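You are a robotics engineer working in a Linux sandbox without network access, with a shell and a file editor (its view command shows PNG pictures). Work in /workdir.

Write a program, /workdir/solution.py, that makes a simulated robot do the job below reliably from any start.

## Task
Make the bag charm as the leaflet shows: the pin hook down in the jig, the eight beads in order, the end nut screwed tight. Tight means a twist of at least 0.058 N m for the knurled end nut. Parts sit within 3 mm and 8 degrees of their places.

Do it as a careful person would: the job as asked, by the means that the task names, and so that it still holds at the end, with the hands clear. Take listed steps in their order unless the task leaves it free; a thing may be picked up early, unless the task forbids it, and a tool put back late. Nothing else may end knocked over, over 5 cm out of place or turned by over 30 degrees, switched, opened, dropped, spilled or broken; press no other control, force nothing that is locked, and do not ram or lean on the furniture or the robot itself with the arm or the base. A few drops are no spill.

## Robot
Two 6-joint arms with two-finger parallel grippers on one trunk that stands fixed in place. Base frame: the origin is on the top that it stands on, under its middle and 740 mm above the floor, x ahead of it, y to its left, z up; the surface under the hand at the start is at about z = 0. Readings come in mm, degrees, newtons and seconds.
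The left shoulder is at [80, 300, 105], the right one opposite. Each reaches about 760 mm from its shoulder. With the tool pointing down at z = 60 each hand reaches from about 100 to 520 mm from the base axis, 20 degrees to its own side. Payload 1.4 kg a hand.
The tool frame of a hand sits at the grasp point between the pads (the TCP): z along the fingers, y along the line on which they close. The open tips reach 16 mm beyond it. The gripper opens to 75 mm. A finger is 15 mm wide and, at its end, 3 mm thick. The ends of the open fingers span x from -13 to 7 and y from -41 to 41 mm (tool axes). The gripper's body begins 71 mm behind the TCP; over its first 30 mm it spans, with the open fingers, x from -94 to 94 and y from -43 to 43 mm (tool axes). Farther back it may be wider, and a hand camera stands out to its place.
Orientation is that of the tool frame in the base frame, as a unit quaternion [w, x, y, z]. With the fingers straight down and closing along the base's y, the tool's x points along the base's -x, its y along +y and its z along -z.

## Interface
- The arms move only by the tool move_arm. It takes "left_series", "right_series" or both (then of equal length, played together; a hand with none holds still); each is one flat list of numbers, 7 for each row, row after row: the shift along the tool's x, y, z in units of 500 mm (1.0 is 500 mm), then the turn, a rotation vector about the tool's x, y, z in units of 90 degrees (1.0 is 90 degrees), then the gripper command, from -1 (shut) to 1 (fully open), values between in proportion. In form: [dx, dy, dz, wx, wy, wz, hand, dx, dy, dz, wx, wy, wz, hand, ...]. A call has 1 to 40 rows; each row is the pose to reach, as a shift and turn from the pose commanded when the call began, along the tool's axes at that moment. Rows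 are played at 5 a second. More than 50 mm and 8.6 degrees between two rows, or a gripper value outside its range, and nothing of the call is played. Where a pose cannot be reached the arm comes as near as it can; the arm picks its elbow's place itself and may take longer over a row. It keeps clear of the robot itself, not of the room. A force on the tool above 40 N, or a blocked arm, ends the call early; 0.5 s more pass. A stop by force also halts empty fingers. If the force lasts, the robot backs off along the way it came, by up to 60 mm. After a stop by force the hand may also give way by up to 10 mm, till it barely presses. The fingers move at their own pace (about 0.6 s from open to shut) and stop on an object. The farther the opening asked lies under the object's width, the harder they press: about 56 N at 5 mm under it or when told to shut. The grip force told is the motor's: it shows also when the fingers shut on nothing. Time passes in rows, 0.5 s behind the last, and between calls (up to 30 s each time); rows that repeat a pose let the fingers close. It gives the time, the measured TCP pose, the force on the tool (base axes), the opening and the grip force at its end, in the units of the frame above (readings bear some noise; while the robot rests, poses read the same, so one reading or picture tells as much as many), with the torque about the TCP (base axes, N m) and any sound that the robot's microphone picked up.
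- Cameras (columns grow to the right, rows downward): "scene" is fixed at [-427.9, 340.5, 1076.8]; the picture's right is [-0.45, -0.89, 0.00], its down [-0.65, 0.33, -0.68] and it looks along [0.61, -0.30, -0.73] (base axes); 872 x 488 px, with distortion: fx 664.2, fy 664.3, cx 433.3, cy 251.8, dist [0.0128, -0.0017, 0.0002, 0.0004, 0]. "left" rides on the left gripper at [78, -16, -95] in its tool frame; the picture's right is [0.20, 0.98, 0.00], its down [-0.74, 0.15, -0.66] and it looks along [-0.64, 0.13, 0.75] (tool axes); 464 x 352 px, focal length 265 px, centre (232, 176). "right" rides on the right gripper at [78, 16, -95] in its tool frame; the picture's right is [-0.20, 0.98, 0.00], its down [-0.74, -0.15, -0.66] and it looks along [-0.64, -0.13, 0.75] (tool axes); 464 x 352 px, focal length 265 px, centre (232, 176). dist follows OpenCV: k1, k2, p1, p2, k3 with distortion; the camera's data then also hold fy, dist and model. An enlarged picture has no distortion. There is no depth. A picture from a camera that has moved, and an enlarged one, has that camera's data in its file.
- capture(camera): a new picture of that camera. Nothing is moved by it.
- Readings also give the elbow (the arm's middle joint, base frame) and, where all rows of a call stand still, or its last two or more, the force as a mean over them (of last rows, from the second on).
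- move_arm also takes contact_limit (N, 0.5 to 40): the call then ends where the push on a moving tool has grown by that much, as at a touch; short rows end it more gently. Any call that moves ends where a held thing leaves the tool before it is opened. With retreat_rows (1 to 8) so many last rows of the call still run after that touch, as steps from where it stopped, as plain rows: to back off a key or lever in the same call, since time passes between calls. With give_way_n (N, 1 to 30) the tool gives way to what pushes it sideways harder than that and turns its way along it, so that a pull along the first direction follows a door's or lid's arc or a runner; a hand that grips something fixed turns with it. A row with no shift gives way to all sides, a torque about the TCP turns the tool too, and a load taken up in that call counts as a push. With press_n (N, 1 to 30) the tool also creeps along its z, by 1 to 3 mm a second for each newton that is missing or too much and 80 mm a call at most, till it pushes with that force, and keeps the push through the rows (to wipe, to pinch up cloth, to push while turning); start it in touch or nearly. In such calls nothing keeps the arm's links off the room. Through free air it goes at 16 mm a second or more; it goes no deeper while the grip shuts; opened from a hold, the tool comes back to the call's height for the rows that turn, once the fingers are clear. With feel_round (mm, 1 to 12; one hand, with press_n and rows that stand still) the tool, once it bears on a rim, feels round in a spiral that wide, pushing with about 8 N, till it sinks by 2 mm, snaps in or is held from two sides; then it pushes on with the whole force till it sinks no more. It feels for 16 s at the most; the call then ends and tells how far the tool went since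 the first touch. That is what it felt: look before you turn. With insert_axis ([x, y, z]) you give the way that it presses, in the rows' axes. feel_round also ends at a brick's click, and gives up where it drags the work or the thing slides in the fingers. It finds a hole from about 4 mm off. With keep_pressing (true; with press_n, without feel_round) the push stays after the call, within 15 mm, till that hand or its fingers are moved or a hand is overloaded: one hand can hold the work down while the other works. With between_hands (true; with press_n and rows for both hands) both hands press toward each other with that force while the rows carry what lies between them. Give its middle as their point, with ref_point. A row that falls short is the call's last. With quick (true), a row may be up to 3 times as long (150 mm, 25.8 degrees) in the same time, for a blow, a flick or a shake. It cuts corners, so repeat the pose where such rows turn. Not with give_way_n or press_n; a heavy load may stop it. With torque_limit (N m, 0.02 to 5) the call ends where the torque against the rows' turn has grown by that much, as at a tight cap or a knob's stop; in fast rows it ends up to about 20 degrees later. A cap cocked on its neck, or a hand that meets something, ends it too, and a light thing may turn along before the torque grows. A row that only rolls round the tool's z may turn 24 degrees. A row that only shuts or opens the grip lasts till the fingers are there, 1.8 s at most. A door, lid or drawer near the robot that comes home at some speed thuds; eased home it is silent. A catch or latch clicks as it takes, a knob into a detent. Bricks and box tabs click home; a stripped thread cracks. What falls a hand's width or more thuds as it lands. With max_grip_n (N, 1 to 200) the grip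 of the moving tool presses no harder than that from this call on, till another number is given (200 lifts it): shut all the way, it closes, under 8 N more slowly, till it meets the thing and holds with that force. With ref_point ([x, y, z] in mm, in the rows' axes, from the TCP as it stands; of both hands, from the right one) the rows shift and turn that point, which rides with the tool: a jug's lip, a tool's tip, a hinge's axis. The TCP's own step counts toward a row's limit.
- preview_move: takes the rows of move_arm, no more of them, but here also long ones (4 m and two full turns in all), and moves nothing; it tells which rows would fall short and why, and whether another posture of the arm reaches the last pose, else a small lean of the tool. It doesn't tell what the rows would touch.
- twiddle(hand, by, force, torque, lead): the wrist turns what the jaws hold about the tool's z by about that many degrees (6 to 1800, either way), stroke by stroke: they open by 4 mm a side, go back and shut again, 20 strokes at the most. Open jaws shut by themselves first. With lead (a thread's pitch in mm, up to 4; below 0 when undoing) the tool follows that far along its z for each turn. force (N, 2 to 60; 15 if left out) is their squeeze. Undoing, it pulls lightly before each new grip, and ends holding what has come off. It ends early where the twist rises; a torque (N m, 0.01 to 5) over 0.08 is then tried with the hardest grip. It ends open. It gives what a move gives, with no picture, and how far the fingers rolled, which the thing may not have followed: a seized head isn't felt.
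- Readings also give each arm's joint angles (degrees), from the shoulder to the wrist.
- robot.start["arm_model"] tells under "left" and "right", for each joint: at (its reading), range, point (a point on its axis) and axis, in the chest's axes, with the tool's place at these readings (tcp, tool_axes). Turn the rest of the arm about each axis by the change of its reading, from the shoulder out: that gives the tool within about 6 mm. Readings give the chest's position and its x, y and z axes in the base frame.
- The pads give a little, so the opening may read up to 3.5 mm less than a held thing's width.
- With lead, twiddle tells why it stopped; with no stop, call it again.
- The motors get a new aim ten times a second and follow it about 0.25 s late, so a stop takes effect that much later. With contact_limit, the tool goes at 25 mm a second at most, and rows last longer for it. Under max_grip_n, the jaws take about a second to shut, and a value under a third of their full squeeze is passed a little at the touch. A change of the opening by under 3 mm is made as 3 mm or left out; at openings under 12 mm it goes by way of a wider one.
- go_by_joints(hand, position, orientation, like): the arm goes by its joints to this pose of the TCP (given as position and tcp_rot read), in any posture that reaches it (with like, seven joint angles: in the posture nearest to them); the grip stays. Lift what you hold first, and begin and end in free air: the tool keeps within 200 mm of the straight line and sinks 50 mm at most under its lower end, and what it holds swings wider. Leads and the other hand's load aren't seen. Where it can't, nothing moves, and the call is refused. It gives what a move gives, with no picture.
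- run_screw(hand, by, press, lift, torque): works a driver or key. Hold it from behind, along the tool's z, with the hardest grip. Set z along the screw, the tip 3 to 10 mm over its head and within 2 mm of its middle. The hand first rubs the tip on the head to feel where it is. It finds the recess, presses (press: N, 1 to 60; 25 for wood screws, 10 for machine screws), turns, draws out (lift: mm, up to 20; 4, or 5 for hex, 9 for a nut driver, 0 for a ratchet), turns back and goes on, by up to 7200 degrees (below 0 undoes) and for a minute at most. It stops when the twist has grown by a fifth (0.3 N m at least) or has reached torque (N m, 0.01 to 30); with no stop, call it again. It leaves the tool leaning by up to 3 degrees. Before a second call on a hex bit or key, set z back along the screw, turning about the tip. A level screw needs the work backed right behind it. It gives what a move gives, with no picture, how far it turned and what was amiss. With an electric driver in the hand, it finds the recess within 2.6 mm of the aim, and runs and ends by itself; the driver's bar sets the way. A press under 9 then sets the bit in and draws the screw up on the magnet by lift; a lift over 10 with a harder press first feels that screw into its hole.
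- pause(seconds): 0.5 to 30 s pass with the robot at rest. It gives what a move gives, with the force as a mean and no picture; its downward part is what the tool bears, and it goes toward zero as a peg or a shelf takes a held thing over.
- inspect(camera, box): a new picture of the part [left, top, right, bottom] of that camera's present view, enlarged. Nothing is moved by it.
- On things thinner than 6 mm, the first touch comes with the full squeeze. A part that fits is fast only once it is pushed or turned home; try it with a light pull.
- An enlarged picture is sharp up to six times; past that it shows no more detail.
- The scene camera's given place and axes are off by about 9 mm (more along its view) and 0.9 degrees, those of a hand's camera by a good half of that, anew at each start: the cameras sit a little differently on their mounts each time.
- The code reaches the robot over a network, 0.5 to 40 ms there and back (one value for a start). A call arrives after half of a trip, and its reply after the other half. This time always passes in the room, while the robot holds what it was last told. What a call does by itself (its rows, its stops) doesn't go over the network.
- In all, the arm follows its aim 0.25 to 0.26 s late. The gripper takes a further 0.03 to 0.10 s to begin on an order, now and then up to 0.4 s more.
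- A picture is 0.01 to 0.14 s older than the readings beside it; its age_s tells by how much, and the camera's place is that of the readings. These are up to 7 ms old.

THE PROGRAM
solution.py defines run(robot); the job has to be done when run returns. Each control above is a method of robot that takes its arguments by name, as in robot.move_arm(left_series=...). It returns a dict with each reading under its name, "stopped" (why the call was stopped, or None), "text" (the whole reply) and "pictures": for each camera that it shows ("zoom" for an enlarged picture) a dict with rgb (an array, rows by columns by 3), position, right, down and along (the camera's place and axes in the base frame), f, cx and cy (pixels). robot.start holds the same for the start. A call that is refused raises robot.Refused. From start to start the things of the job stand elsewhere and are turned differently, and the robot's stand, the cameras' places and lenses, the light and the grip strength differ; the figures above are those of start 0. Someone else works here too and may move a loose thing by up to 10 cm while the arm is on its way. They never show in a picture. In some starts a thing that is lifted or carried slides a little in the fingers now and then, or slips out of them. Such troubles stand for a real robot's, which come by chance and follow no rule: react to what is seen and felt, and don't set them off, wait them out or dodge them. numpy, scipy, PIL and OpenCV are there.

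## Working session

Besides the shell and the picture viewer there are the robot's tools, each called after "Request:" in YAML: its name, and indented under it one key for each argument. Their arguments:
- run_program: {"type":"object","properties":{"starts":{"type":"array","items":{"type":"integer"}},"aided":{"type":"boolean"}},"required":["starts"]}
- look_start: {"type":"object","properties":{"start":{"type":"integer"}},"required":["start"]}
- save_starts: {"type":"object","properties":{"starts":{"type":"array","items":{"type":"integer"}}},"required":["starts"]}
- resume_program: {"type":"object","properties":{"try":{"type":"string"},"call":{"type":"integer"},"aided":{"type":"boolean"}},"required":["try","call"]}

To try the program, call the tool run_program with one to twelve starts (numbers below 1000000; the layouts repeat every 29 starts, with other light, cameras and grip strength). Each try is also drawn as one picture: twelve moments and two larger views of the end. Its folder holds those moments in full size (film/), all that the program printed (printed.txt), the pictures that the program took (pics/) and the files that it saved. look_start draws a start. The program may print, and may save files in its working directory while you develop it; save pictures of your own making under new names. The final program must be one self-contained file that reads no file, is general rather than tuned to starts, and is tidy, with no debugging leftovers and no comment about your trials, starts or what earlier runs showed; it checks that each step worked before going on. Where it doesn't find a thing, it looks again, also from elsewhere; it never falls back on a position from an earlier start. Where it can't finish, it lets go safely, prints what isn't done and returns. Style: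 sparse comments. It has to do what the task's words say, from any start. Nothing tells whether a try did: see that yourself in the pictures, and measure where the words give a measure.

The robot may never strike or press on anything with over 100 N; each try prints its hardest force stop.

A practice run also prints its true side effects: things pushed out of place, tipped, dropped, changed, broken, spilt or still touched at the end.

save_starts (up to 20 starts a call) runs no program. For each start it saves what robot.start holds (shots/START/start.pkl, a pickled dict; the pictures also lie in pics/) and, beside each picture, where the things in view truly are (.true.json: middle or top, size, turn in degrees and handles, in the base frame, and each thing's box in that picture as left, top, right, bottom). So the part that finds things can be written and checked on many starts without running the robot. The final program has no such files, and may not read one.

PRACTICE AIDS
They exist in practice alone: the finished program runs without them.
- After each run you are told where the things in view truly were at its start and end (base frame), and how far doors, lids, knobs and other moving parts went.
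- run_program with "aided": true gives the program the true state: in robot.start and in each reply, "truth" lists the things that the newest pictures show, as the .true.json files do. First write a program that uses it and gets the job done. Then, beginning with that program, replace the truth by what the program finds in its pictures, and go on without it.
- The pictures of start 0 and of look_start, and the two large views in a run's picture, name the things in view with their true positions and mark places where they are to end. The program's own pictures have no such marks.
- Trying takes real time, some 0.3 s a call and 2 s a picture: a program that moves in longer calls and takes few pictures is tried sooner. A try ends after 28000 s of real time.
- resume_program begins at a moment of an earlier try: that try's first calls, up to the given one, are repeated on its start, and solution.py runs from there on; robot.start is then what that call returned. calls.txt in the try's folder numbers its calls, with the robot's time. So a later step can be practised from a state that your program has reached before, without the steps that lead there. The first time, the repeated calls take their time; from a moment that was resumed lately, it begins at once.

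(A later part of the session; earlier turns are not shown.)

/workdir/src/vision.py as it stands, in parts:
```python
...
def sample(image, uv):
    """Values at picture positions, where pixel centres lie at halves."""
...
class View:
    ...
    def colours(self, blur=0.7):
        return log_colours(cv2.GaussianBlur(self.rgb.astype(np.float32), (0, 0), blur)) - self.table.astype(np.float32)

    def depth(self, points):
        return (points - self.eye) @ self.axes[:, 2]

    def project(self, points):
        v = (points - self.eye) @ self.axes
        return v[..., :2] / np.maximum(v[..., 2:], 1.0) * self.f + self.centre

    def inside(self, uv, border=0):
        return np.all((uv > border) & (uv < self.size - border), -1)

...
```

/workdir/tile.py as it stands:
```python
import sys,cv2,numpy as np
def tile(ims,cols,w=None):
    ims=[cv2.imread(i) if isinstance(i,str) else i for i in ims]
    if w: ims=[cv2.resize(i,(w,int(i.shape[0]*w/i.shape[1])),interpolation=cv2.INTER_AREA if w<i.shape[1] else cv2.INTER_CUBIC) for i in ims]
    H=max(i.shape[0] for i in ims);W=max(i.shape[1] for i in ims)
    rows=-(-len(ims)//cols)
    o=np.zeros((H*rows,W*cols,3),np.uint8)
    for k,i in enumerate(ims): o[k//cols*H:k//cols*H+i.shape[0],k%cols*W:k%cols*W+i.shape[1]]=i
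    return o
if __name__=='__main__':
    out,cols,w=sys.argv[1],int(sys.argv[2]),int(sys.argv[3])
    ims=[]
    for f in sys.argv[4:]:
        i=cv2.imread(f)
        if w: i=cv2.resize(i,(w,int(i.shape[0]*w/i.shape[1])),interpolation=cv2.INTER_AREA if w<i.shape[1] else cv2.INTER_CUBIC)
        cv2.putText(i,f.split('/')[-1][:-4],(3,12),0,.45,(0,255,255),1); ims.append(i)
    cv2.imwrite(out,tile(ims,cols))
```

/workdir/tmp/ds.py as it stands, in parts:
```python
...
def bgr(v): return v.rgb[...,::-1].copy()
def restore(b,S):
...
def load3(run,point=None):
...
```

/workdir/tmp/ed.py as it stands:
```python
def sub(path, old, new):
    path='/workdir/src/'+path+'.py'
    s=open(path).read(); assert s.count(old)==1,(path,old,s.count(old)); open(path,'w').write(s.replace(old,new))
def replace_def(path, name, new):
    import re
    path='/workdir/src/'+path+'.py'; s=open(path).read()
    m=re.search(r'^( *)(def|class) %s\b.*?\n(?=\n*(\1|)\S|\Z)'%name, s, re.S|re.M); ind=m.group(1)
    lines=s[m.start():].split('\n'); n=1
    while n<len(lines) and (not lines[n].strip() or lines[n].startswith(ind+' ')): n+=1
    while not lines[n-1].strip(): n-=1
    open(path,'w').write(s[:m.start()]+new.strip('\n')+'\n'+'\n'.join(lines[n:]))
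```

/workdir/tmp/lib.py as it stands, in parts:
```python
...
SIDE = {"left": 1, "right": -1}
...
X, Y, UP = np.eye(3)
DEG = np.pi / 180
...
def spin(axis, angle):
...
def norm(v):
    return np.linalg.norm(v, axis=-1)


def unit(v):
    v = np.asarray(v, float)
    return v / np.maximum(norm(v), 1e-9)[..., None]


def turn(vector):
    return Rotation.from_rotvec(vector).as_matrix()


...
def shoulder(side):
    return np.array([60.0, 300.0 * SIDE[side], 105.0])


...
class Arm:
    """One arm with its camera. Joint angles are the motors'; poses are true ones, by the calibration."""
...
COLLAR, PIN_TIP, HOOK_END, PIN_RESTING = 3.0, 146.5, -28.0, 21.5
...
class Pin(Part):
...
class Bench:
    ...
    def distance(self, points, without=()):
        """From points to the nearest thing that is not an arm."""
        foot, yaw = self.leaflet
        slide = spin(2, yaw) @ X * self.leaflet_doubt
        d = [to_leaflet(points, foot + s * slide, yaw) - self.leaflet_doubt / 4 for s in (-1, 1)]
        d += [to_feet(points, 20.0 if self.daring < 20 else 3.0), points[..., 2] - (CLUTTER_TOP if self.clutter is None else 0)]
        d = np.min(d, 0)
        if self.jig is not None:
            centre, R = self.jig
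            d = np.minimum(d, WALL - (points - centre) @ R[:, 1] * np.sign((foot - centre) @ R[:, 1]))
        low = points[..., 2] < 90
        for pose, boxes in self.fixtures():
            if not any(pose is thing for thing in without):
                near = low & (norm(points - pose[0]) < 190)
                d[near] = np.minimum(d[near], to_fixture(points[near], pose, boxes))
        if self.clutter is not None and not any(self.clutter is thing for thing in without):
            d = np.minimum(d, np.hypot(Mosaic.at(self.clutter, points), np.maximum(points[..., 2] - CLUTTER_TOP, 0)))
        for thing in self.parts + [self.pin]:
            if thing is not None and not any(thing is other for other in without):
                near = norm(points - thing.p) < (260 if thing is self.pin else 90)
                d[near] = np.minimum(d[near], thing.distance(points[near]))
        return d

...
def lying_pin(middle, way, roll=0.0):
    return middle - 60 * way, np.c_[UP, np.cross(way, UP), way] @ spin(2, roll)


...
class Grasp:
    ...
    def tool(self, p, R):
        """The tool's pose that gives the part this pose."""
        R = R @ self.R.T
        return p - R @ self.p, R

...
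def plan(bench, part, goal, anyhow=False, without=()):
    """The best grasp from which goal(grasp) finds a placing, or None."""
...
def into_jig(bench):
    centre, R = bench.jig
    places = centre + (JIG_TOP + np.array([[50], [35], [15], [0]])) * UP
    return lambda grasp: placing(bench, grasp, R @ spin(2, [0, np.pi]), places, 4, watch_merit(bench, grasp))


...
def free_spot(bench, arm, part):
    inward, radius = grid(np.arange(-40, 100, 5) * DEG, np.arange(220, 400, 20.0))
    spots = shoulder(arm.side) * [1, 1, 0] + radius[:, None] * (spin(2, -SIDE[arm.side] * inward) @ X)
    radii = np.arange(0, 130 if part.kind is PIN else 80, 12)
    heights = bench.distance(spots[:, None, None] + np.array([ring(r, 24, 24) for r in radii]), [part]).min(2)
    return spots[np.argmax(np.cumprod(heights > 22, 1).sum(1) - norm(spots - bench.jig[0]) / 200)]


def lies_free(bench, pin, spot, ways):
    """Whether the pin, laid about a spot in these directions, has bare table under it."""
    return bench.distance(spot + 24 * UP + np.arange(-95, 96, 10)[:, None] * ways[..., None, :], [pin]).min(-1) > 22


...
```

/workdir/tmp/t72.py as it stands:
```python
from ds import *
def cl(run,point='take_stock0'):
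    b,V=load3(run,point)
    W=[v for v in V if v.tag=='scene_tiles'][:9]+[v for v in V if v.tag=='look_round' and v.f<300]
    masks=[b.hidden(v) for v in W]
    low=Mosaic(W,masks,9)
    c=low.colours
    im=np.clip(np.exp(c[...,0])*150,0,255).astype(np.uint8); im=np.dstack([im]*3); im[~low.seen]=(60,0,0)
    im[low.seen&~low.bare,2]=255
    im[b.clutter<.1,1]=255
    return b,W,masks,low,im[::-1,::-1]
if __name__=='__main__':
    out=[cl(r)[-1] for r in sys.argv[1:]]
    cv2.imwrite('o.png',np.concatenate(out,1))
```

View /workdir/tmp/o.png

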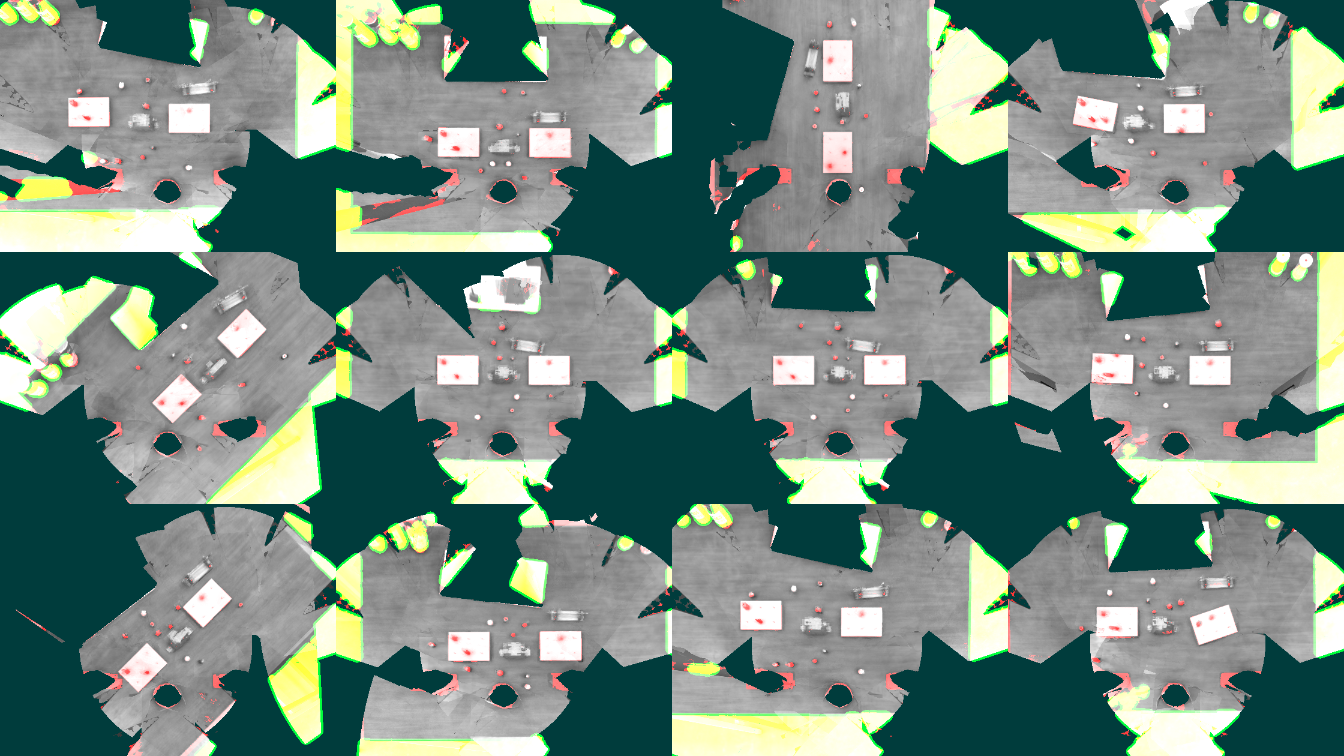

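```bash
cd /workdir/tmp && export OMP_NUM_THREADS=1 OPENBLAS_NUM_THREADS=1 && cat > t73.py <<'E'
from t72 import *
tiles=[]
for run,P in (('046_237',[195,325,9]),('052_353',[60,530,9]),('052_341',[-20,190,9])):
  b,W,masks,low,im=cl(run)
  P=np.array(P,float)
  for v,m in zip(W,masks):
    uv=v.project(P)
    if v.inside(uv,2) and v.depth(P)>50:
        steep=(v.eye[2]-9)/norm(P-v.eye)
        print(run,v.camera.side,v.e['n'],uv.round(),'masked',m[int(uv[1]),int(uv[0])],'steep %.2f'%steep,sample(v.colours(),uv[None]).round(2))
        if not m[int(uv[1]),int(uv[0])] and steep>.25:
            t=bgr(v); t[m]=t[m]*.5+np.array([0,0,100]); cv2.circle(t,tuple(uv.astype(int).tolist()),8,(0,255,0),2); tiles.append(cv2.resize(t,(348,240)))
print(len(tiles))
while len(tiles)%4: tiles.append(tiles[0]*0)
cv2.imwrite('o.png',np.concatenate([np.concatenate(tiles[i:i+4],1) for i in range(0,len(tiles),4)]))
E
python t73.py; grep -n "def is_tint" -B14 -A8 ../src/vision.py
```

```text
046_237 scene 5 [228. 190.] masked False steep 0.66 [[-0.19  0.03 -0.05]]
046_237 right 59 [380. 187.] masked False steep 0.43 [[ 0.11 -0.09  0.14]]
046_237 right 64 [136. 208.] masked True steep 0.40 [[-1.02 -0.12  0.08]]
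046_237 right 69 [404. 161.] masked False steep 0.44 [[-0.16  0.02 -0.01]]
046_237 right 74 [197. 160.] masked False steep 0.48 [[ 0.36 -0.19  0.23]]
046_237 right 87 [368. 187.] masked False steep 0.27 [[ 0.68 -0.28  0.29]]
052_353 scene 3 [594. 157.] masked False steep 0.61 [[ 0.1  -0.01  0.02]]
052_353 right 70 [202. 236.] masked True steep 0.32 [[-1.52 -0.14  0.13]]
052_353 right 78 [249. 200.] masked False steep 0.34 [[-0.89 -0.16  0.17]]
052_353 right 89 [422. 201.] masked False steep 0.21 [[ 0.26 -0.12  0.13]]
052_341 scene 4 [808. 310.] masked True steep 0.94 [[ 0.08 -0.03  0.03]]
052_341 scene 7 [ 75. 309.] masked True steep 0.94 [[0.04 0.   0.02]]
052_341 right 74 [255. 184.] masked True steep 0.51 [[ 0.36 -0.12  0.19]]
052_341 right 82 [358. 136.] masked False steep 0.52 [[ 0.25 -0.07  0.16]]
8
91-        return v[..., :2] / np.maximum(v[..., 2:], 1.0) * self.f + self.centre
92-
93-    def inside(self, uv, border=0):
94-        return np.all((uv > border) & (uv < self.size - border), -1)
95-
96-    def ray(self, uv):
97-        v = (np.asarray(uv) - self.centre) / self.f
98-        return unit(v @ self.axes[:, :2].T + self.axes[:, 2])
99-
100-    def on_level(self, uv, z):
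101-        ray = self.ray(uv)
102-        return self.eye + ray * ((z - self.eye[2]) / np.minimum(ray[..., 2], -1e-3))[..., None]
103-
104-
105:def is_tint(colours, name, within):
106-    return norm(colours[..., 1:] - np.array(TINTS[name], np.float32)) < within
107-
108-
109-def find_leaflet(views, masks):
110-    """Place and yaw of the leaflet's lower edge: printed paper with table before and beside it."""
111-    slope = np.array([0, np.sin(LEAFLET_LEAN), np.cos(LEAFLET_LEAN)])
112-    half = LEAFLET_WIDTH / 2
113-    x, up = grid(np.linspace(8 - half, half - 8, 11), [6, 40, 90, 150, 210, 260, 290])
```

View /workdir/tmp/o.png

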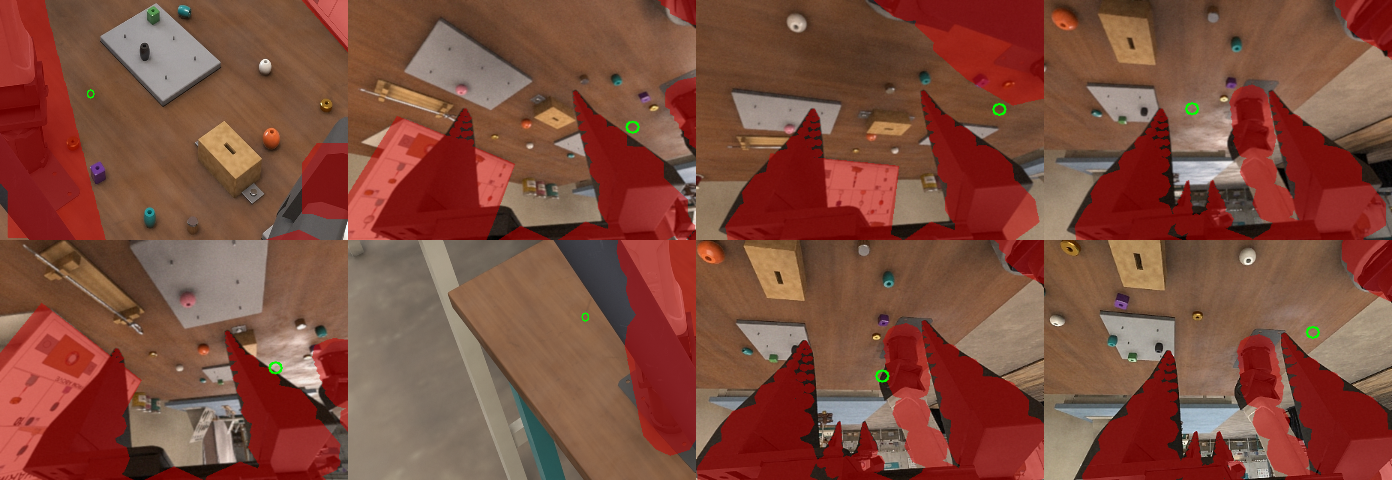

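```bash
cd /workdir && PYTHONPATH=tmp python - <<'E'
from ed import *
sub('scene','''        if self.clutter is not None and not any(self.clutter is thing for thing in without):
''','''        if self.clutter is not None and self.daring < 20 and not any(self.clutter is thing for thing in without):
''')
E
grep -n "clutter" src/{find,plan,job}.py; sed -n 1,175p runs/052_start348/out.txt | grep -vE "  go |park|shut|handy|examine_pin" | cut -c1-200 | head -90
```

```text
src/find.py:135:    """Whether a place is on the outline of a fixture or of the clutter, where spots show that are no parts."""
src/find.py:137:    return np.abs(outlines).min() < 7 or Mosaic.at(bench.clutter, place) < 20 or to_feet(place) < 8
src/job.py:666:    first = [("finding the things", take_stock)] * (bench.clutter is None)
   0 c0 STEP take_stock
 168 c138  hunt(nut [28] None 3) -> nut@[ 143.4 -143.     7.6] z[-0.  0.  1.]
 168 c138 jig [234.5  -47.95   0.08] 135.0291587833711 rest [ 515.12 -128.72   -0.02] teal@[288.3 -11.4  10. ] z[0. 0. 1.] teal@[367.3 -42.5  10. ] z[0. 0. 1.] purple@[249.6 177.6   8.6] z[0. 0. 1.] o
 169 c139 TRUTH 
 169 c139 checkpoint take_stock0
 169 c139 STEP stand_pin
 183 c143  find_pin() -> None
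 192 c143  plan(pin@[475.6 -78.8  21.5] z[ 0.67 -0.75 -0.  ]) -> None
 195 c143    plan(pin@[ 45.4 -97.2   4.5] z[0.77 0.64 0.  ]) -> grasp(right hp[87.8  0.  46.5] axis[-0.94  0.   -0.34] open19)
 199 c143    plan(pin@[ 234.  -447.4    4.5] z[0.42 0.91 0.  ]) -> grasp(right hp[29.7  0.  32. ] axis[-0.87  0.   -0.5 ] open19)
 218 c143   plan(pin@[475.6 -78.8  21.5] z[ 0.67 -0.75 -0.  ]) -> grasp(right hp[34.5  0.   9. ] axis[-1.  0. -0.] open19)
 232 c146    refit(pin@[475.6 -78.8  21.5] z[ 0.67 -0.75 -0.  ] (v117)) -> None
 235 c150    refit(pin@[476.8 -80.5  21.5] z[ 0.67 -0.74  0.  ] (v117,v118)) -> None
 239 c156   take(grasp(right hp[34.5  0.   9. ] axis[-1.  0. -0.] open19) None) -> None
 243 c157    carry(grasp(right hp[33.9 -0.7  8.7] axis[-1.  0. -0.] open19)) -> (arr,[ 229.41 -444.95    8.95])
 247 c162   put_down(grasp(right hp[33.9 -0.7  8.7] axis[-1.  0. -0.] open19)) -> None
 247 c162  restage(pin@[475.6 -78.8  21.5] z[ 0.67 -0.75 -0.  ]) -> None
 257 c167  find_pin() -> None
 259 c167  plan(pin@[ 228.7 -445.5    6. ] z[ 0.49  0.87 -0.03]) -> None
 262 c167    plan(pin@[ 45.4 -97.2   4.5] z[0.77 0.64 0.  ]) -> grasp(right hp[87.8  0.  46.5] axis[-0.94  0.   -0.34] open19)
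 265 c167    plan(pin@[ 234.  -447.4    4.5] z[0.42 0.91 0.  ]) -> grasp(right hp[29.7  0.  32. ] axis[-0.87  0.   -0.5 ] open19)
 270 c167   plan(pin@[ 228.7 -445.5    6. ] z[ 0.49  0.87 -0.03]) -> grasp(right hp[-35.   0.  14.] axis[ 1.  0. -0.] open19)
 281 c170    refit(pin@[ 228.7 -445.5    6. ] z[ 0.49  0.87 -0.03] (v121)) -> None
 282 c173    refit(pin@[ 226.4 -446.3    6.1] z[ 0.5   0.86 -0.03] (v121,v122)) -> None
 287 c178   take(grasp(right hp[-35.   0.  14.] axis[ 1.  0. -0.] open19) None) -> None
 289 c180    carry(grasp(right hp[-34.1   0.2  13.8] axis[ 1. -0.  0.] open19)) -> (arr,[ 229.46 -444.98    9.07])
 292 c184   put_down(grasp(right hp[-34.1   0.2  13.8] axis[ 1. -0.  0.] open19)) -> None
 292 c184  restage(pin@[ 228.7 -445.5    6. ] z[ 0.49  0.87 -0.03]) -> None
 301 c189  find_pin() -> None
 303 c189  plan(pin@[ 230.8 -444.6    6. ] z[ 0.48  0.88 -0.03]) -> None
 305 c189    plan(pin@[ 45.4 -97.2   4.5] z[0.77 0.64 0.  ]) -> grasp(right hp[87.8  0.  46.5] axis[-0.94  0.   -0.34] open19)
 307 c189    plan(pin@[ 234.  -447.4    4.5] z[0.42 0.91 0.  ]) -> grasp(right hp[29.7  0.  32. ] axis[-0.87  0.   -0.5 ] open19)
 312 c189   plan(pin@[ 230.8 -444.6    6. ] z[ 0.48  0.88 -0.03]) -> grasp(right hp[-35.   0.  14.] axis[ 1.  0. -0.] open19)
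 321 c192    refit(pin@[ 230.8 -444.6    6. ] z[ 0.48  0.88 -0.03] (v125)) -> None
 323 c196    refit(pin@[ 229.  -445.6    6. ] z[ 0.52  0.85 -0.03] (v125,v126)) -> None
 327 c201   take(grasp(right hp[-35.   0.  14.] axis[ 1.  0. -0.] open19) None) -> None
 329 c203    carry(grasp(right hp[-34.2  -0.5  13.7] axis[ 1. -0.  0.] open19)) -> (arr,[ 229.55 -445.03    9.09])
 333 c208   put_down(grasp(right hp[-34.2  -0.5  13.7] axis[ 1. -0.  0.] open19)) -> None
 333 c208  restage(pin@[ 230.8 -444.6    6. ] z[ 0.48  0.88 -0.03]) -> None
 344 c213  find_pin() -> None
 346 c213  plan(pin@[ 231.7 -445.1    6. ] z[ 0.45  0.89 -0.03]) -> None
 348 c213    plan(pin@[ 45.4 -97.2   4.5] z[0.77 0.64 0.  ]) -> grasp(right hp[87.8  0.  46.5] axis[-0.94  0.   -0.34] open19)
 351 c213    plan(pin@[ 234.  -447.4    4.5] z[0.42 0.91 0.  ]) -> grasp(right hp[29.7  0.  32. ] axis[-0.87  0.   -0.5 ] open19)
 355 c213   plan(pin@[ 231.7 -445.1    6. ] z[ 0.45  0.89 -0.03]) -> grasp(right hp[-35.   0.  14.] axis[ 1.  0. -0.] open19)
 363 c216    refit(pin@[ 231.7 -445.1    6. ] z[ 0.45  0.89 -0.03] (v129)) -> None
 365 c220    refit(pin@[ 230.2 -447.     6.1] z[ 0.49  0.87 -0.04] (v129,v130)) -> None
 369 c226   take(grasp(right hp[-35.   0.  14.] axis[ 1.  0. -0.] open19) None) -> None
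 371 c228    carry(grasp(right hp[-34.6   0.7  13.7] axis[ 1. -0.  0.] open19)) -> (arr,[ 229.6  -445.06    9.05])
 375 c233   put_down(grasp(right hp[-34.6   0.7  13.7] axis[ 1. -0.  0.] open19)) -> None
 375 c233  restage(pin@[ 231.7 -445.1    6. ] z[ 0.45  0.89 -0.03]) -> None
 382 c238  find_pin() -> None
 384 c238  plan(pin@[ 229.6 -442.8    6. ] z[ 0.49  0.87 -0.03]) -> None
 386 c238    plan(pin@[ 45.4 -97.2   4.5] z[0.77 0.64 0.  ]) -> grasp(right hp[87.8  0.  46.5] axis[-0.94  0.   -0.34] open19)
 389 c238    plan(pin@[ 234.  -447.4    4.5] z[0.42 0.91 0.  ]) -> grasp(right hp[29.7  0.  32. ] axis[-0.87  0.   -0.5 ] open19)
 394 c238   plan(pin@[ 229.6 -442.8    6. ] z[ 0.49  0.87 -0.03]) -> grasp(right hp[-35.   0.  14.] axis[ 1.  0. -0.] open19)
 403 c241    refit(pin@[ 229.6 -442.8    6. ] z[ 0.49  0.87 -0.03] (v133)) -> None
 405 c244    refit(pin@[ 227.2 -443.9    6.1] z[ 0.51  0.86 -0.03] (v133,v134)) -> None
 409 c249   take(grasp(right hp[-35.   0.  14.] axis[ 1.  0. -0.] open19) None) -> None
 411 c251    carry(grasp(right hp[-34.7  -0.7  13.2] axis[ 1. -0.  0.] open19)) -> (arr,[ 229.44 -444.97    9.11])
 415 c256   put_down(grasp(right hp[-34.7  -0.7  13.2] axis[ 1. -0.  0.] open19)) -> None
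 415 c256  restage(pin@[ 229.6 -442.8    6. ] z[ 0.49  0.87 -0.03]) -> None
 415 c256 MISHAP stand_pin the pin part could not be set right
 415 c256 STEP traced
 416 c257   let_go() -> None
 417 c259  recover() -> None
 418 c260 TRUTH 
 418 c260 checkpoint traced0
 418 c260 STEP stand_pin
 425 c265  find_pin() -> None
 427 c265  plan(pin@[ 231.5 -444.5    6. ] z[ 0.48  0.87 -0.03]) -> None
 429 c265    plan(pin@[ 45.4 -97.2   4.5] z[0.77 0.64 0.  ]) -> grasp(right hp[87.8  0.  46.5] axis[-0.94  0.   -0.34] open19)
 431 c265    plan(pin@[ 234.  -447.4    4.5] z[0.42 0.91 0.  ]) -> grasp(right hp[29.7  0.  32. ] axis[-0.87  0.   -0.5 ] open19)
 435 c265   plan(pin@[ 231.5 -444.5    6. ] z[ 0.48  0.87 -0.03]) -> grasp(right hp[-35.   0.  14.] axis[ 1.  0. -0.] open19)
 444 c268    refit(pin@[ 231.5 -444.5    6. ] z[ 0.48  0.87 -0.03] (v137)) -> None
 446 c272    refit(pin@[ 228.9 -444.5    6. ] z[ 0.51  0.86 -0.03] (v137,v138)) -> None
 449 c276   take(grasp(right hp[-35.   0.  14.] axis[ 1.  0. -0.] open19) None) -> None
 451 c278    carry(grasp(right hp[-35.2  -0.1  14.1] axis[1. 0. 0.] open19)) -> (arr,[ 229.31 -444.89    9.24])
 454 c283   put_down(grasp(right hp[-35.2  -0.1  14.1] axis[1. 0. 0.] open19)) -> None
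 454 c283  restage(pin@[ 231.5 -444.5    6. ] z[ 0.48  0.87 -0.03]) -> None
 463 c288  find_pin() -> None
 465 c288  plan(pin@[ 232.5 -444.1    6. ] z[ 0.48  0.87 -0.03]) -> None
 467 c288    plan(pin@[ 45.4 -97.2   4.5] z[0.77 0.64 0.  ]) -> grasp(right hp[87.8  0.  46.5] axis[-0.94  0.   -0.34] open19)
 469 c288    plan(pin@[ 234.  -447.4    4.5] z[0.42 0.91 0.  ]) -> grasp(right hp[29.7  0.  32. ] axis[-0.87  0.   -0.5 ] open19)
 473 c288   plan(pin@[ 232.5 -444.1    6. ] z[ 0.48  0.87 -0.03]) -> grasp(right hp[-35.   0.  14.] axis[ 1.  0. -0.] open19)
 481 c291    refit(pin@[ 232.5 -444.1    6. ] z[ 0.48  0.87 -0.03] (v141)) -> None
 483 c295    refit(pin@[ 230.4 -444.5    6.1] z[ 0.5   0.87 -0.03] (v141,v142)) -> None
 489 c301   take(grasp(right hp[-35.   0.  14.] axis[ 1.  0. -0.] open19) None) -> None
 490 c303    carry(grasp(right hp[-34.9  -0.6  13.7] axis[ 1.   -0.01  0.  ] open19)) -> (arr,[ 229.67 -445.1     9.08])
 493 c308   put_down(grasp(right hp[-34.9  -0.6  13.7] axis[ 1.   -0.01  0.  ] open19)) -> None
 493 c308  restage(pin@[ 232.5 -444.1    6. ] z[ 0.48  0.87 -0.03]) -> None
```

```bash
cd /workdir && sed -n 175,330p runs/052_start348/out.txt | grep -vE "  go |park|shut|handy|examine_pin|refit|spot_held|45.4 -97" | cut -c1-200 | tail -42; grep -n "def lying_pin" -A12 src/*.py | cut -c1-170;  grep -n "^def examine_pin" -A52 src/find.py; grep -n "PIN\b\|HOOK" src/shapes.py
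```

```text
 682 c408    plan(pin@[ 234.  -447.4    4.5] z[0.42 0.91 0.  ]) -> grasp(right hp[29.7  0.  32. ] axis[-0.87  0.   -0.5 ] open19)
 687 c408   plan(pin@[ 218.2 -436.     6. ] z[ 0.7   0.72 -0.03]) -> grasp(right hp[-34.9   0.   10.9] axis[1.   0.   0.09] open19)
 701 c419   take(grasp(right hp[-34.9   0.   10.9] axis[1.   0.   0.09] open19) None) -> None
 702 c420    carry(grasp(right hp[-35.3   0.4  10.7] axis[1.   0.   0.09] open19)) -> (arr,[ 243.83 -450.92    8.9 ])
 705 c425   put_down(grasp(right hp[-35.3   0.4  10.7] axis[1.   0.   0.09] open19)) -> None
 705 c425  restage(pin@[ 218.2 -436.     6. ] z[ 0.7   0.72 -0.03]) -> None
 715 c430  find_pin() -> None
 719 c430  plan(pin@[ 245.8 -447.7    6. ] z[ 0.25  0.97 -0.03]) -> None
 724 c430    plan(pin@[ 234.  -447.4    4.5] z[0.42 0.91 0.  ]) -> grasp(right hp[29.7  0.  32. ] axis[-0.87  0.   -0.5 ] open19)
 729 c430   plan(pin@[ 245.8 -447.7    6. ] z[ 0.25  0.97 -0.03]) -> grasp(right hp[-34.9   0.   17.1] axis[ 1.    0.   -0.09] open19)
 743 c441   take(grasp(right hp[-34.9   0.   17.1] axis[ 1.    0.   -0.09] open19) None) -> None
 744 c443    carry(grasp(right hp[-34.7  -0.7  17.1] axis[ 1.    0.   -0.09] open19)) -> (arr,[ 229.29 -444.88    8.99])
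 748 c448   put_down(grasp(right hp[-34.7  -0.7  17.1] axis[ 1.    0.   -0.09] open19)) -> None
 748 c448  restage(pin@[ 245.8 -447.7    6. ] z[ 0.25  0.97 -0.03]) -> None
 757 c453  find_pin() -> None
 759 c453  plan(pin@[ 229.9 -443.7    6. ] z[ 0.49  0.87 -0.03]) -> None
 765 c453    plan(pin@[ 234.  -447.4    4.5] z[0.42 0.91 0.  ]) -> grasp(right hp[31.1  0.  29.2] axis[-0.91  0.   -0.42] open19)
 769 c453   plan(pin@[ 229.9 -443.7    6. ] z[ 0.49  0.87 -0.03]) -> grasp(right hp[37.  0. 14.] axis[-1.  0. -0.] open19)
 784 c466   take(grasp(right hp[37.  0. 14.] axis[-1.  0. -0.] open19) None) -> None
 786 c467    carry(grasp(right hp[35.6 -3.5 13.6] axis[-1. -0. -0.] open19)) -> (arr,[ 216.86 -435.3     8.71])
 789 c472   put_down(grasp(right hp[35.6 -3.5 13.6] axis[-1. -0. -0.] open19)) -> None
 789 c472  restage(pin@[ 229.9 -443.7    6. ] z[ 0.49  0.87 -0.03]) -> None
 798 c477  find_pin() -> None
 800 c477  plan(pin@[ 208.2 -429.5    6. ] z[ 0.71  0.7  -0.03]) -> grasp(right hp[31.1  0.  29.2] axis[-0.91  0.   -0.42] open19)
 811 c490  take(grasp(right hp[31.1  0.  29.2] axis[-0.91  0.   -0.42] open19)) -> None
 816 c491  carry(grasp(right hp[25.5  3.  28.7] axis[-0.9  -0.   -0.44] open19)) -> (arr,[234.5  -47.95  33.58])
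 824 c495   measure(grasp(right hp[25.5  3.  28.7] axis[-0.9  -0.   -0.44] open19) [234.5  -47.95  51.58] 36 (,([234.5  -47.95  33.58],arr))) -> ([237.45 -50.38  64.75],arr)
 831 c498   carry(grasp(right hp[28.3  0.4 27.4] axis[-0.89  0.01 -0.45] open19)) -> (arr,[234.5  -47.95  33.58])
 839 c504   measure(grasp(right hp[28.3  0.4 27.4] axis[-0.89  0.01 -0.45] open19) [234.5  -47.95  51.58] 36 (,([234.5  -47.95  33.58],arr))) -> ([234.66 -49.81  64.63],arr)
 842 c507   measure(grasp(right hp[30.5 -1.3 26. ] axis[-0.9   0.01 -0.45] open19) [234.5  -47.95  51.58] 36 (,([234.5  -47.95  33.58],arr))) -> ([234.97 -47.52  66.59],arr)
 842 c507  align(grasp(right hp[25.5  3.  28.7] axis[-0.9  -0.   -0.44] open19) [234.5  -47.95  66.58] arr [234.5  -47.95  51.58] 36 (,([234.5  -47.95  33.58],arr))) -> arr
 846 c511  lower(grasp(right hp[30.7 -1.1 26.6] axis[-0.9   0.01 -0.44] open19) arr arr) -> True
 849 c515  confirm(pin@[234.5 -48.   33.6] z[0. 0. 1.]) -> fit([234.4 -47.9  33.4] z[-0. -0.  1.] s0.66 e80 sh0.46)
 852 c519   stance(1.80) -> ([234.52 -47.86  33.22],arr)
 852 c519  straighten() -> None
 853 c520 TRUTH charm [233 -49  93] y-45 t0
 853 c520 checkpoint stand_pin1
 853 c520 STEP thread gold
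 855 c522  examine(gold@[298.3  65.3   4.4] z[0. 0. 1.]) -> True
 859 c522  plan(gold@[298.4  64.7   4.5] z[ 0. -0.  1.]) -> grasp(right hp[ 1.4  0.  14.8] axis[-0.57  0.   -0.82] open34)
 873 c534  take(grasp(right hp[ 1.4  0.  14.8] axis[-0.57  0.   -0.82] open34)) -> None
 875 c535  carry(grasp(right hp[ 1.6 -0.2 14.5] axis[-0.57  0.   -0.82] open34)) -> (arr,[234.51 -47.95  90.08])
src/find.py:219:def lying_pin(middle, way, roll=0.0):
src/find.py-220-    return middle - 60 * way, np.c_[UP, np.cross(way, UP), way] @ spin(2, roll)
src/find.py-221-
src/find.py-222-
src/find.py-223-def rolled(views, pose):
src/find.py-224-    """The fit of the hook at that turn about the pin's length at which it shows best."""
src/find.py-225-    p, R = pose
src/find.py-226-    fits = [Fit(views, HOOK, (p, R @ spin(2, roll * DEG)), [0.3] * 3 + [0.005, 0.005, 0.04], R, reach=0.8)
src/find.py-227-            for roll in range(-90, 90, 10)]
src/find.py-228-    return max(fits, key=lambda fit: fit.score)
src/find.py-229-
src/find.py-230-
src/find.py-231-def examine_pin(bench, middle, way):
231:def examine_pin(bench, middle, way):
232-    """Looks for the pin about a place, along a direction either way; notes its pose and tells whether it is there."""
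233-    tried = []
234-    poses = [lying_pin(middle, spin(2, yaw * DEG) @ way * sense, roll)
235-             for yaw in np.arange(-6, 7, 1.5) for sense in (-1, 1) for roll in (0, np.pi / 2)]
236-    for _ in range(2):
237-        arm = bench.look(middle, lambda ways: slanting(tried)(ways) - np.abs(ways @ way), (300, 370), [bench.pin], 12.0)
238-        whole = bench.close_up(arm, middle, 120)
239-        tried.append(unit(whole.eye - middle))
240-        fits = [search(whole, shape, poses, 40, [6, 6, 6, 0.05, 0.05, 0.05], grain=0.7, count=5) for shape in (PIN.shape, PIN_ENDS)]
241-        if None in fits:
242-            continue
243-        p, R = lay_pin(bench, whole, max(fits, key=lambda fit: fit.score).pose)
244-        arm = bench.look(p, lambda ways: slanting([])(ways) - 2 * np.abs(ways @ R[:, 2] + 0.4), without=[bench.pin], skip=12.0)
245-        near = bench.close_up(arm, p, 40)
246-        for reach in (12, 28):
247-            fit = search(near, SHANK, [(p, R)], reach, [3, 3, 3, 0.003, 0.01, 0.01], R[:, [2, 0, 1]])
248-            hook = fit and rolled([near], fit.pose)
249-            if hook and min(hook.score, fit.score) > 0.25 and abs(hook.R[:, 1] @ unit(near.eye - p)) > 0.2:
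250-                bench.pin = Pin(lay_pin(bench, near, hook.pose))
251-                return True
252-    return False
253-
254-
255-def streaks(bench, views):
256-    """The middles and directions of thin straight streaks on the table, the plainest first."""
257-    found = []
258-    for view in views:
259-        mosaic = Mosaic([view], [bench.hidden(view)], 4)
260-        odd = mosaic.oddness() * cv2.erode(mosaic.seen.astype(np.uint8), np.ones((5, 5)))
261-        free = to_fixture(mosaic.places, bench.jig, JIG_BOXES) > 10
262-        found += mosaic.rectangles(odd * free, np.array([60, 2.6]), 3)
263-    lines = []
264-    for score, (p, R) in sorted(found, key=lambda line: -line[0]):
265-        if score > 0.04 and all(norm(across(p - q, way)) > 15 or abs(R[:, 0] @ way) < 0.98 for q, way in lines):
266-            lines.append((p + 4 * UP, R[:, 0]))
267-    return lines
268-
269-
270-def find_pin(bench, near=None):
271-    if bench.pin is not None:
272-        near = bench.pin.at(60)
273-        if examine_pin(bench, near, unit(bench.pin.R[:, 2] * [1, 1, 0])):
274-            return
275-    elif near is None and bench.rest is not None:
276-        near = bench.rest[0] + PIN_RESTING * UP
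277-        if examine_pin(bench, near, bench.rest[1][:, 0]):
278-            return
279-    bench.pin = None
280-    for views in fresh_views(bench, near):
281-        if any(examine_pin(bench, *line) for line in streaks(bench, views)[:4]):
282-            return
283-    raise Trouble("the pin was not found")
178:COLLAR, PIN_TIP, HOOK_END, PIN_RESTING = 3.0, 146.5, -28.0, 21.5
180:HOOK = Wire(np.r_[LOOP, LOOP[-2::-1] * [-1, 1, 1]], 1.8, 0.6)
190:PIN_ENDS = Group(HOOK, DISC, rod(COLLAR + 2, PIN_TIP - 10, 4.0), Raised(POINT, PIN_TIP))
191:PIN = Kind("pin", Group(HOOK, SHANK), 3, PIN_TIP, 1)
```

```bash
cd /workdir && export OMP_NUM_THREADS=1 OPENBLAS_NUM_THREADS=1 && ./build.sh tmp/lib.py && grep -n "^def lay_pin" -A22 src/find.py && cd tmp && cat > t75.py <<'E'
from ds import *
import time
Arm.may_pass=lambda *a:True
b,V=load3('052_348','traced0')
pts=[s for n,s in b.D['points'] if n=='traced0']; restore(b,pts[0])
pin=b.pin; print(pin.p,pin.R)
goal=into_jig(b)
def tell(g):
    if g is None: return 'NONE'
    p,R=g.tool(*g.part.pose); 
    return '%s t%.0f/%.0f z%.0f o%.0f m%.2f'%(g.arm.side[0],np.degrees(np.arctan2(-R[2,0],-R[2,2])),np.degrees(np.arcsin(R[2,1])),-g.p@g.R[:,2],g.opening-g.width,goal(g)[0])
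t=time.time(); print(tell(plan(b,pin,goal)),time.time()-t)
arm=b.arms['right']; spot=free_spot(b,arm,pin); print(spot)
outward=unit((spot - shoulder(arm.side)) * [1, 1, 0])
for angle in map(float,sys.argv[1:]):
    way = spin(2, -SIDE[arm.side] * angle * DEG) @ outward
    out=[]
    for z,slope in ((4.5,0),(4.2,-.03)):
        p,R=lying_pin(spot + z * UP, way, np.pi / 2)
        R=turn(-slope*np.cross(UP,way))@R
        laid=Pin((spot+z*UP-60*R[:,2],R))
        out.append(tell(plan(b,laid,goal,without=[pin])))
    print(angle,way.round(2),lies_free(b,pin,spot,way),out,flush=True)
E
(python t75.py -30 -60 -90 -105 -120 -150 180 0 > o_b.txt 2>&1 &); python t75.py 30 60 75 85 90 95 105 120 135 150; cat o_b.txt | tail -8
```

```text
209:def lay_pin(bench, view, pose):
210-    """The pose of a pin that shows like this and rests on its rest or on the ground."""
211-    p, R = pose
212-    uv = view.project(np.array([p, p + PIN_TIP * R[:, 2]]))
213-    ends = view.on_level(uv, PIN_RESTING)
214-    if bench.rest is None or to_fixture(ends.mean(0) * [1, 1, 0], bench.rest, REST_BOXES[:1]) > 0:
215-        ends = np.array([view.on_level(at, bench.ground(view.on_level(at, 10)) + r) for at, r in zip(uv, (6, 1.3))])
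216-    return ends[0], turn(np.cross(R[:, 2], unit(ends[1] - ends[0]))) @ R
217-
218-
219-def lying_pin(middle, way, roll=0.0):
220-    return middle - 60 * way, np.c_[UP, np.cross(way, UP), way] @ spin(2, roll)
221-
222-
223-def rolled(views, pose):
224-    """The fit of the hook at that turn about the pin's length at which it shows best."""
225-    p, R = pose
226-    fits = [Fit(views, HOOK, (p, R @ spin(2, roll * DEG)), [0.3] * 3 + [0.005, 0.005, 0.04], R, reach=0.8)
227-            for roll in range(-90, 90, 10)]
228-    return max(fits, key=lambda fit: fit.score)
229-
230-
231-def examine_pin(bench, middle, way):
[ 229.44 -444.97    9.11] [[-0.    0.87  0.5 ]
 [ 0.   -0.5   0.87]
 [ 1.    0.   -0.  ]]
r t-30/-10 z40 o16 m0.93 7.8371665477752686
[ 259.39 -392.98    0.  ]
30.0 [1.   0.09 0.  ] True ['r t-30/-0 z42 o16 m1.27', 'r t-27/-0 z41 o16 m1.11']
60.0 [0.82 0.57 0.  ] True ['r t-30/-0 z42 o16 m1.27', 'r t-32/-0 z42 o16 m1.27']
75.0 [0.64 0.77 0.  ] True ['r t-30/-0 z42 o16 m1.27', 'r t-32/-0 z42 o16 m1.27']
85.0 [0.5  0.87 0.  ] True ['r t-30/-0 z42 o16 m1.27', 'r t-32/-0 z42 o16 m1.27']
90.0 [0.42 0.91 0.  ] True ['r t-30/-0 z42 o16 m1.27', 'r t-32/-0 z42 o16 m1.27']
95.0 [0.34 0.94 0.  ] True ['r t-30/-0 z42 o16 m1.27', 'r t-32/-0 z42 o16 m1.27']
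105.0 [0.17 0.98 0.  ] True ['r t-35/-0 z57 o16 m1.50', 'r t-32/-0 z42 o16 m1.27']
120.0 [-0.09  1.    0.  ] True ['r t-35/-0 z57 o16 m1.50', 'r t-32/-0 z42 o16 m1.27']
135.0 [-0.34  0.94  0.  ] True ['r t-35/-0 z57 o16 m1.50', 'r t-37/-0 z57 o16 m1.50']
150.0 [-0.57  0.82  0.  ] True ['NONE', 'NONE']
-30.0 [ 0.57 -0.82  0.  ] True ['r t-30/-0 z42 o16 m1.27', 'r t-27/-0 z41 o16 m1.11']
-60.0 [ 0.09 -1.    0.  ] True ['r t-30/-0 z42 o16 m1.27', 'r t-32/-0 z42 o16 m1.27']
-90.0 [-0.42 -0.91  0.  ] True ['r t-30/-0 z42 o16 m1.27', 'r t-32/-0 z42 o16 m1.27']
-105.0 [-0.64 -0.77  0.  ] True ['r t-30/-0 z42 o16 m1.27', 'r t-32/-0 z42 o16 m1.27']
-120.0 [-0.82 -0.57  0.  ] True ['r t-30/-0 z42 o16 m1.27', 'r t-32/-0 z42 o16 m1.27']
-150.0 [-1.   -0.09  0.  ] True ['NONE', 'NONE']
180.0 [-0.91  0.42  0.  ] True ['NONE', 'NONE']
0.0 [ 0.91 -0.42  0.  ] True ['r t-25/-0 z41 o16 m1.11', 'r t-27/-0 z41 o16 m1.11']
```

```bash
cd /workdir/tmp && export OMP_NUM_THREADS=1 OPENBLAS_NUM_THREADS=1 && cat > t76.py <<'E'
from ds import *
import time
Arm.may_pass=lambda *a:True
b,V=load3(sys.argv[1],'take_stock0')
goal=into_jig(b)
def tell(g):
    if g is None: return 'NONE'.ljust(22)
    p,R=g.tool(*g.part.pose); 
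    return ('%s t%.0f/%.0f z%.0f m%.2f'%(g.arm.side[0],np.degrees(np.arctan2(-R[2,0],-R[2,2])),np.degrees(np.arcsin(R[2,1])),-g.p@g.R[:,2],goal(g)[0])).ljust(22)
pin=Pin(lying_pin(b.rest[0]+PIN_RESTING*UP,b.rest[1][:,0])); b.pin=pin
arm=b.arms[sys.argv[2]]; spot=free_spot(b,arm,pin); print(spot)
outward=unit((spot - shoulder(arm.side)) * [1, 1, 0])
for angle in map(float,sys.argv[3:]):
    way = spin(2, -SIDE[arm.side] * angle * DEG) @ outward
    out=[]
    for roll in (50,70,90,110,130):
        laid=Pin(lying_pin(spot + 4.5 * UP, way, roll*DEG))
        out.append(tell(plan(b,laid,goal,without=[pin])))
    print(angle,way.round(2),lies_free(b,pin,spot,way),*out,flush=True)
E
(python t76.py 052_348 left 90 -90 0 > o_b.txt 2>&1 &); python t76.py 052_348 right 90 -90 0 45 -45 125; cat o_b.txt; python show.py 052_348 4 119-122 '' 2>&1 | tail -1
```

```text
[ 259.39 -392.98    0.  ]
90.0 [0.42 0.91 0.  ] True r t-30/-0 z42 m1.47    r t-30/-0 z42 m1.26    r t-30/-0 z42 m1.27    r t-30/-0 z42 m1.48    r t-25/0 z41 m1.50    
-90.0 [-0.42 -0.91  0.  ] True r t-30/-0 z42 m1.47    r t-30/-0 z42 m1.26    r t-30/-0 z42 m1.27    r t-30/-0 z42 m1.48    r t-25/0 z41 m1.50    
0.0 [ 0.91 -0.42  0.  ] True r t-20/-0 z39 m1.19    r t-25/-0 z41 m1.11    r t-25/-0 z41 m1.11    r t-20/-0 z39 m1.20    r t-20/0 z39 m1.39    
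45.0 [0.94 0.34 0.  ] True r t-30/-0 z42 m1.47    r t-30/-0 z42 m1.26    r t-30/-0 z42 m1.27    r t-30/-0 z42 m1.48    r t-20/0 z39 m1.39    
-45.0 [ 0.34 -0.94  0.  ] True r t-30/-0 z42 m1.47    r t-30/-0 z42 m1.26    r t-30/-0 z42 m1.27    r t-30/-0 z42 m1.48    r t-20/0 z39 m1.39    
125.0 [-0.17  0.98  0.  ] True r t-35/-0 z57 m1.50    r t-35/-0 z57 m1.50    r t-35/-0 z57 m1.50    r t-35/-0 z57 m1.50    r t-35/0 z57 m1.50    
[ 91.38 -58.63   0.  ]
90.0 [-1.   -0.09  0.  ] False NONE                   NONE                   l t25/0 z41 m0.74      NONE                   NONE                  
-90.0 [1.   0.09 0.  ] False r t-20/-0 z68 m1.35    r t-20/-0 z68 m1.12    r t-20/-0 z68 m1.13    r t-20/-0 z68 m1.36    r t-20/0 z68 m1.40    
0.0 [ 0.09 -1.    0.  ] False l t-0/-10 z81 m0.84    NONE                   NONE                   NONE                   NONE                  
IndexError: string index out of range
```

```bash
cd /workdir/tmp && export OMP_NUM_THREADS=1 OPENBLAS_NUM_THREADS=1 && sed -i 's/for roll in (50,70,90,110,130)/for roll in (-35,-20,-10,0,10,20,35)/; s/ljust(22)/ljust(19)/g' t76.py && (python t76.py 052_348 right 90 -90 > o_b.txt 2>&1 &); python t76.py 052_348 right 0 45; cat o_b.txt; head -30 show.py
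```

```text
[ 259.39 -392.98    0.  ]
0.0 [ 0.91 -0.42  0.  ] True r t-25/5 z41 m1.35  NONE                NONE                NONE                r t-20/-10 z40 m0.92 r t-25/-0 z41 m1.21 r t-20/-5 z40 m1.43
45.0 [0.94 0.34 0.  ] True r t-25/5 z41 m1.35  NONE                NONE                NONE                r t-30/0 z42 m0.90  r t-30/-0 z42 m1.42 r t-20/-5 z40 m1.43
[ 259.39 -392.98    0.  ]
90.0 [0.42 0.91 0.  ] True r t-25/5 z41 m1.35  NONE                NONE                NONE                r t-30/0 z42 m0.90  r t-30/-0 z42 m1.42 r t-25/-5 z41 m1.50
import sys,pickle,glob,cv2,numpy as np
def render(e,w=340):
    im=cv2.imdecode(e['png'],1)[...,::-1].copy(); k=w/im.shape[1]
    im=cv2.resize(im,None,fx=k,fy=k,interpolation=cv2.INTER_AREA); s=''
    for uv,score,_ in e['marks'].values():
        for u in (uv*k).astype(int): im[max(u[1],0):u[1]+1,max(u[0],0):u[0]+1]=(0,255,0)
        s+=' %.2f'%score
    cv2.putText(im,'%d %s %s%s'%(e['n'],e['side'][0],e['tag'][:10],s[:22]),(2,12),0,.42,(0,255,255),1)
    out=np.zeros((int(w*352/464),w,3),np.uint8); h=min(len(out),len(im)); out[:h,:im.shape[1]]=im[:h,:w]; return out
def montage(ims,cols):
    while len(ims)%cols: ims.append(ims[0]*0)
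    return np.vstack([np.hstack(ims[i:i+cols]) for i in range(0,len(ims),cols)])
if __name__=='__main__':
    ims=[];w=340
    for a in sys.argv[1:]:
        if a[0]=='w': w=int(a[1:])
        elif '_' in a: L=pickle.load(open(glob.glob('/workdir/runs/'+a.replace('_','_start'))[0]+'/log.pkl','rb'))['log']
        elif a[0].isalpha(): ims+=[render(e,w) for e in L if e['tag']==a]
        elif '-' in a: i,j=map(int,a.split('-')); ims+=[render(e,w) for e in L[i:j+1]]
        else: ims.append(render(L[int(a)],w))
    cv2.imwrite('/workdir/tmp/o.png',montage(ims,min(len(ims),1380//w)))
```

```bash
cd /workdir && python tmp/show.py 052_348 116 117 118 120 121 122 124 126; cat tmp/o_b.txt
```

```text
[ 259.39 -392.98    0.  ]
90.0 [0.42 0.91 0.  ] True r t-25/5 z41 m1.35  NONE                NONE                NONE                r t-30/0 z42 m0.90  r t-30/-0 z42 m1.42 r t-25/-5 z41 m1.50
```

View /workdir/tmp/o.png

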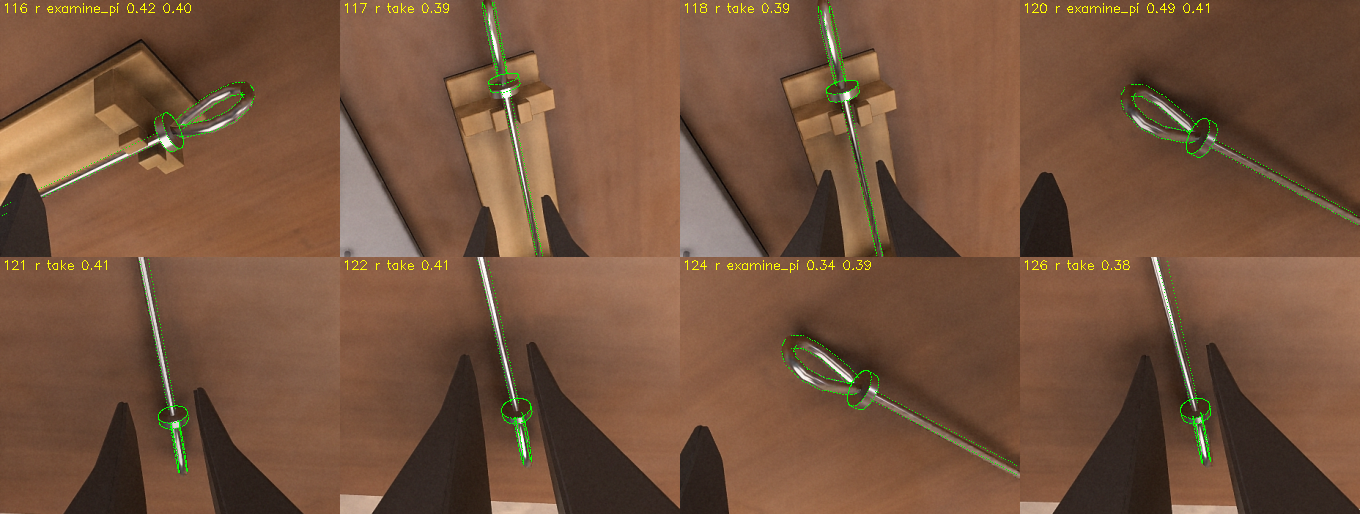

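```bash
cd /workdir/tmp && export OMP_NUM_THREADS=1 OPENBLAS_NUM_THREADS=1; sed -i 's/for roll in (-35,-20,-10,0,10,20,35)/for roll in (-60,-40,-20,0,20,40,60,90)/' t76.py && (python t76.py 046_243 right 90 > o_b.txt 2>&1 &); python t76.py 046_243 right -90; sleep 15; cat o_b.txt; grep -E "pin@" ../runs/046_start243/out.txt | grep -E "plan|restage" | cut -c1-180 | head
```

```text
[ 414.53 -237.49    0.  ]
-90.0 [ 0.17 -0.98  0.  ] True r t-25/-0 z41 m1.50 r t-25/-0 z41 m1.50 r t-25/-0 z41 m1.50 r t-25/-0 z41 m1.50 r t-25/-0 z41 m1.39 NONE                r t-25/-0 z41 m0.95 r t-20/-0 z39 m1.50
[ 414.53 -237.49    0.  ]
90.0 [-0.17  0.98  0.  ] True r t-25/-0 z41 m1.50 r t-25/-0 z41 m1.50 r t-25/-0 z41 m1.50 r t-25/-0 z41 m1.50 r t-30/-0 z42 m1.50 NONE                r t-30/-0 z42 m1.13 r t-20/-0 z39 m1.50
 173 c129  plan(pin@[492.6 127.4  21.5] z[ 0.98 -0.17  0.  ]) -> None
 180 c129    plan(pin@[365.7 211.7   4.5] z[-0.87 -0.5   0.  ]) -> grasp(left hp[28.   0.  34.6] axis[-0.82  0.   -0.57] open19)
 186 c129    plan(pin@[ 424.9 -296.6    4.5] z[-0.17  0.98  0.  ]) -> grasp(right hp[32.3  0.  26.3] axis[-0.94  0.   -0.34] open19)
 210 c129   plan(pin@[492.6 127.4  21.5] z[ 0.98 -0.17  0.  ]) -> grasp(right hp[35.   0.   4.7] axis[-0.98  0.    0.17] open19)
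 242 c149  restage(pin@[492.6 127.4  21.5] z[ 0.98 -0.17  0.  ]) -> None
 260 c154  plan(pin@[ 409.4 -297.5    6. ] z[ 0.03  1.   -0.03]) -> grasp(right hp[32.3  0.  26.3] axis[-0.94  0.   -0.34] open19)
```

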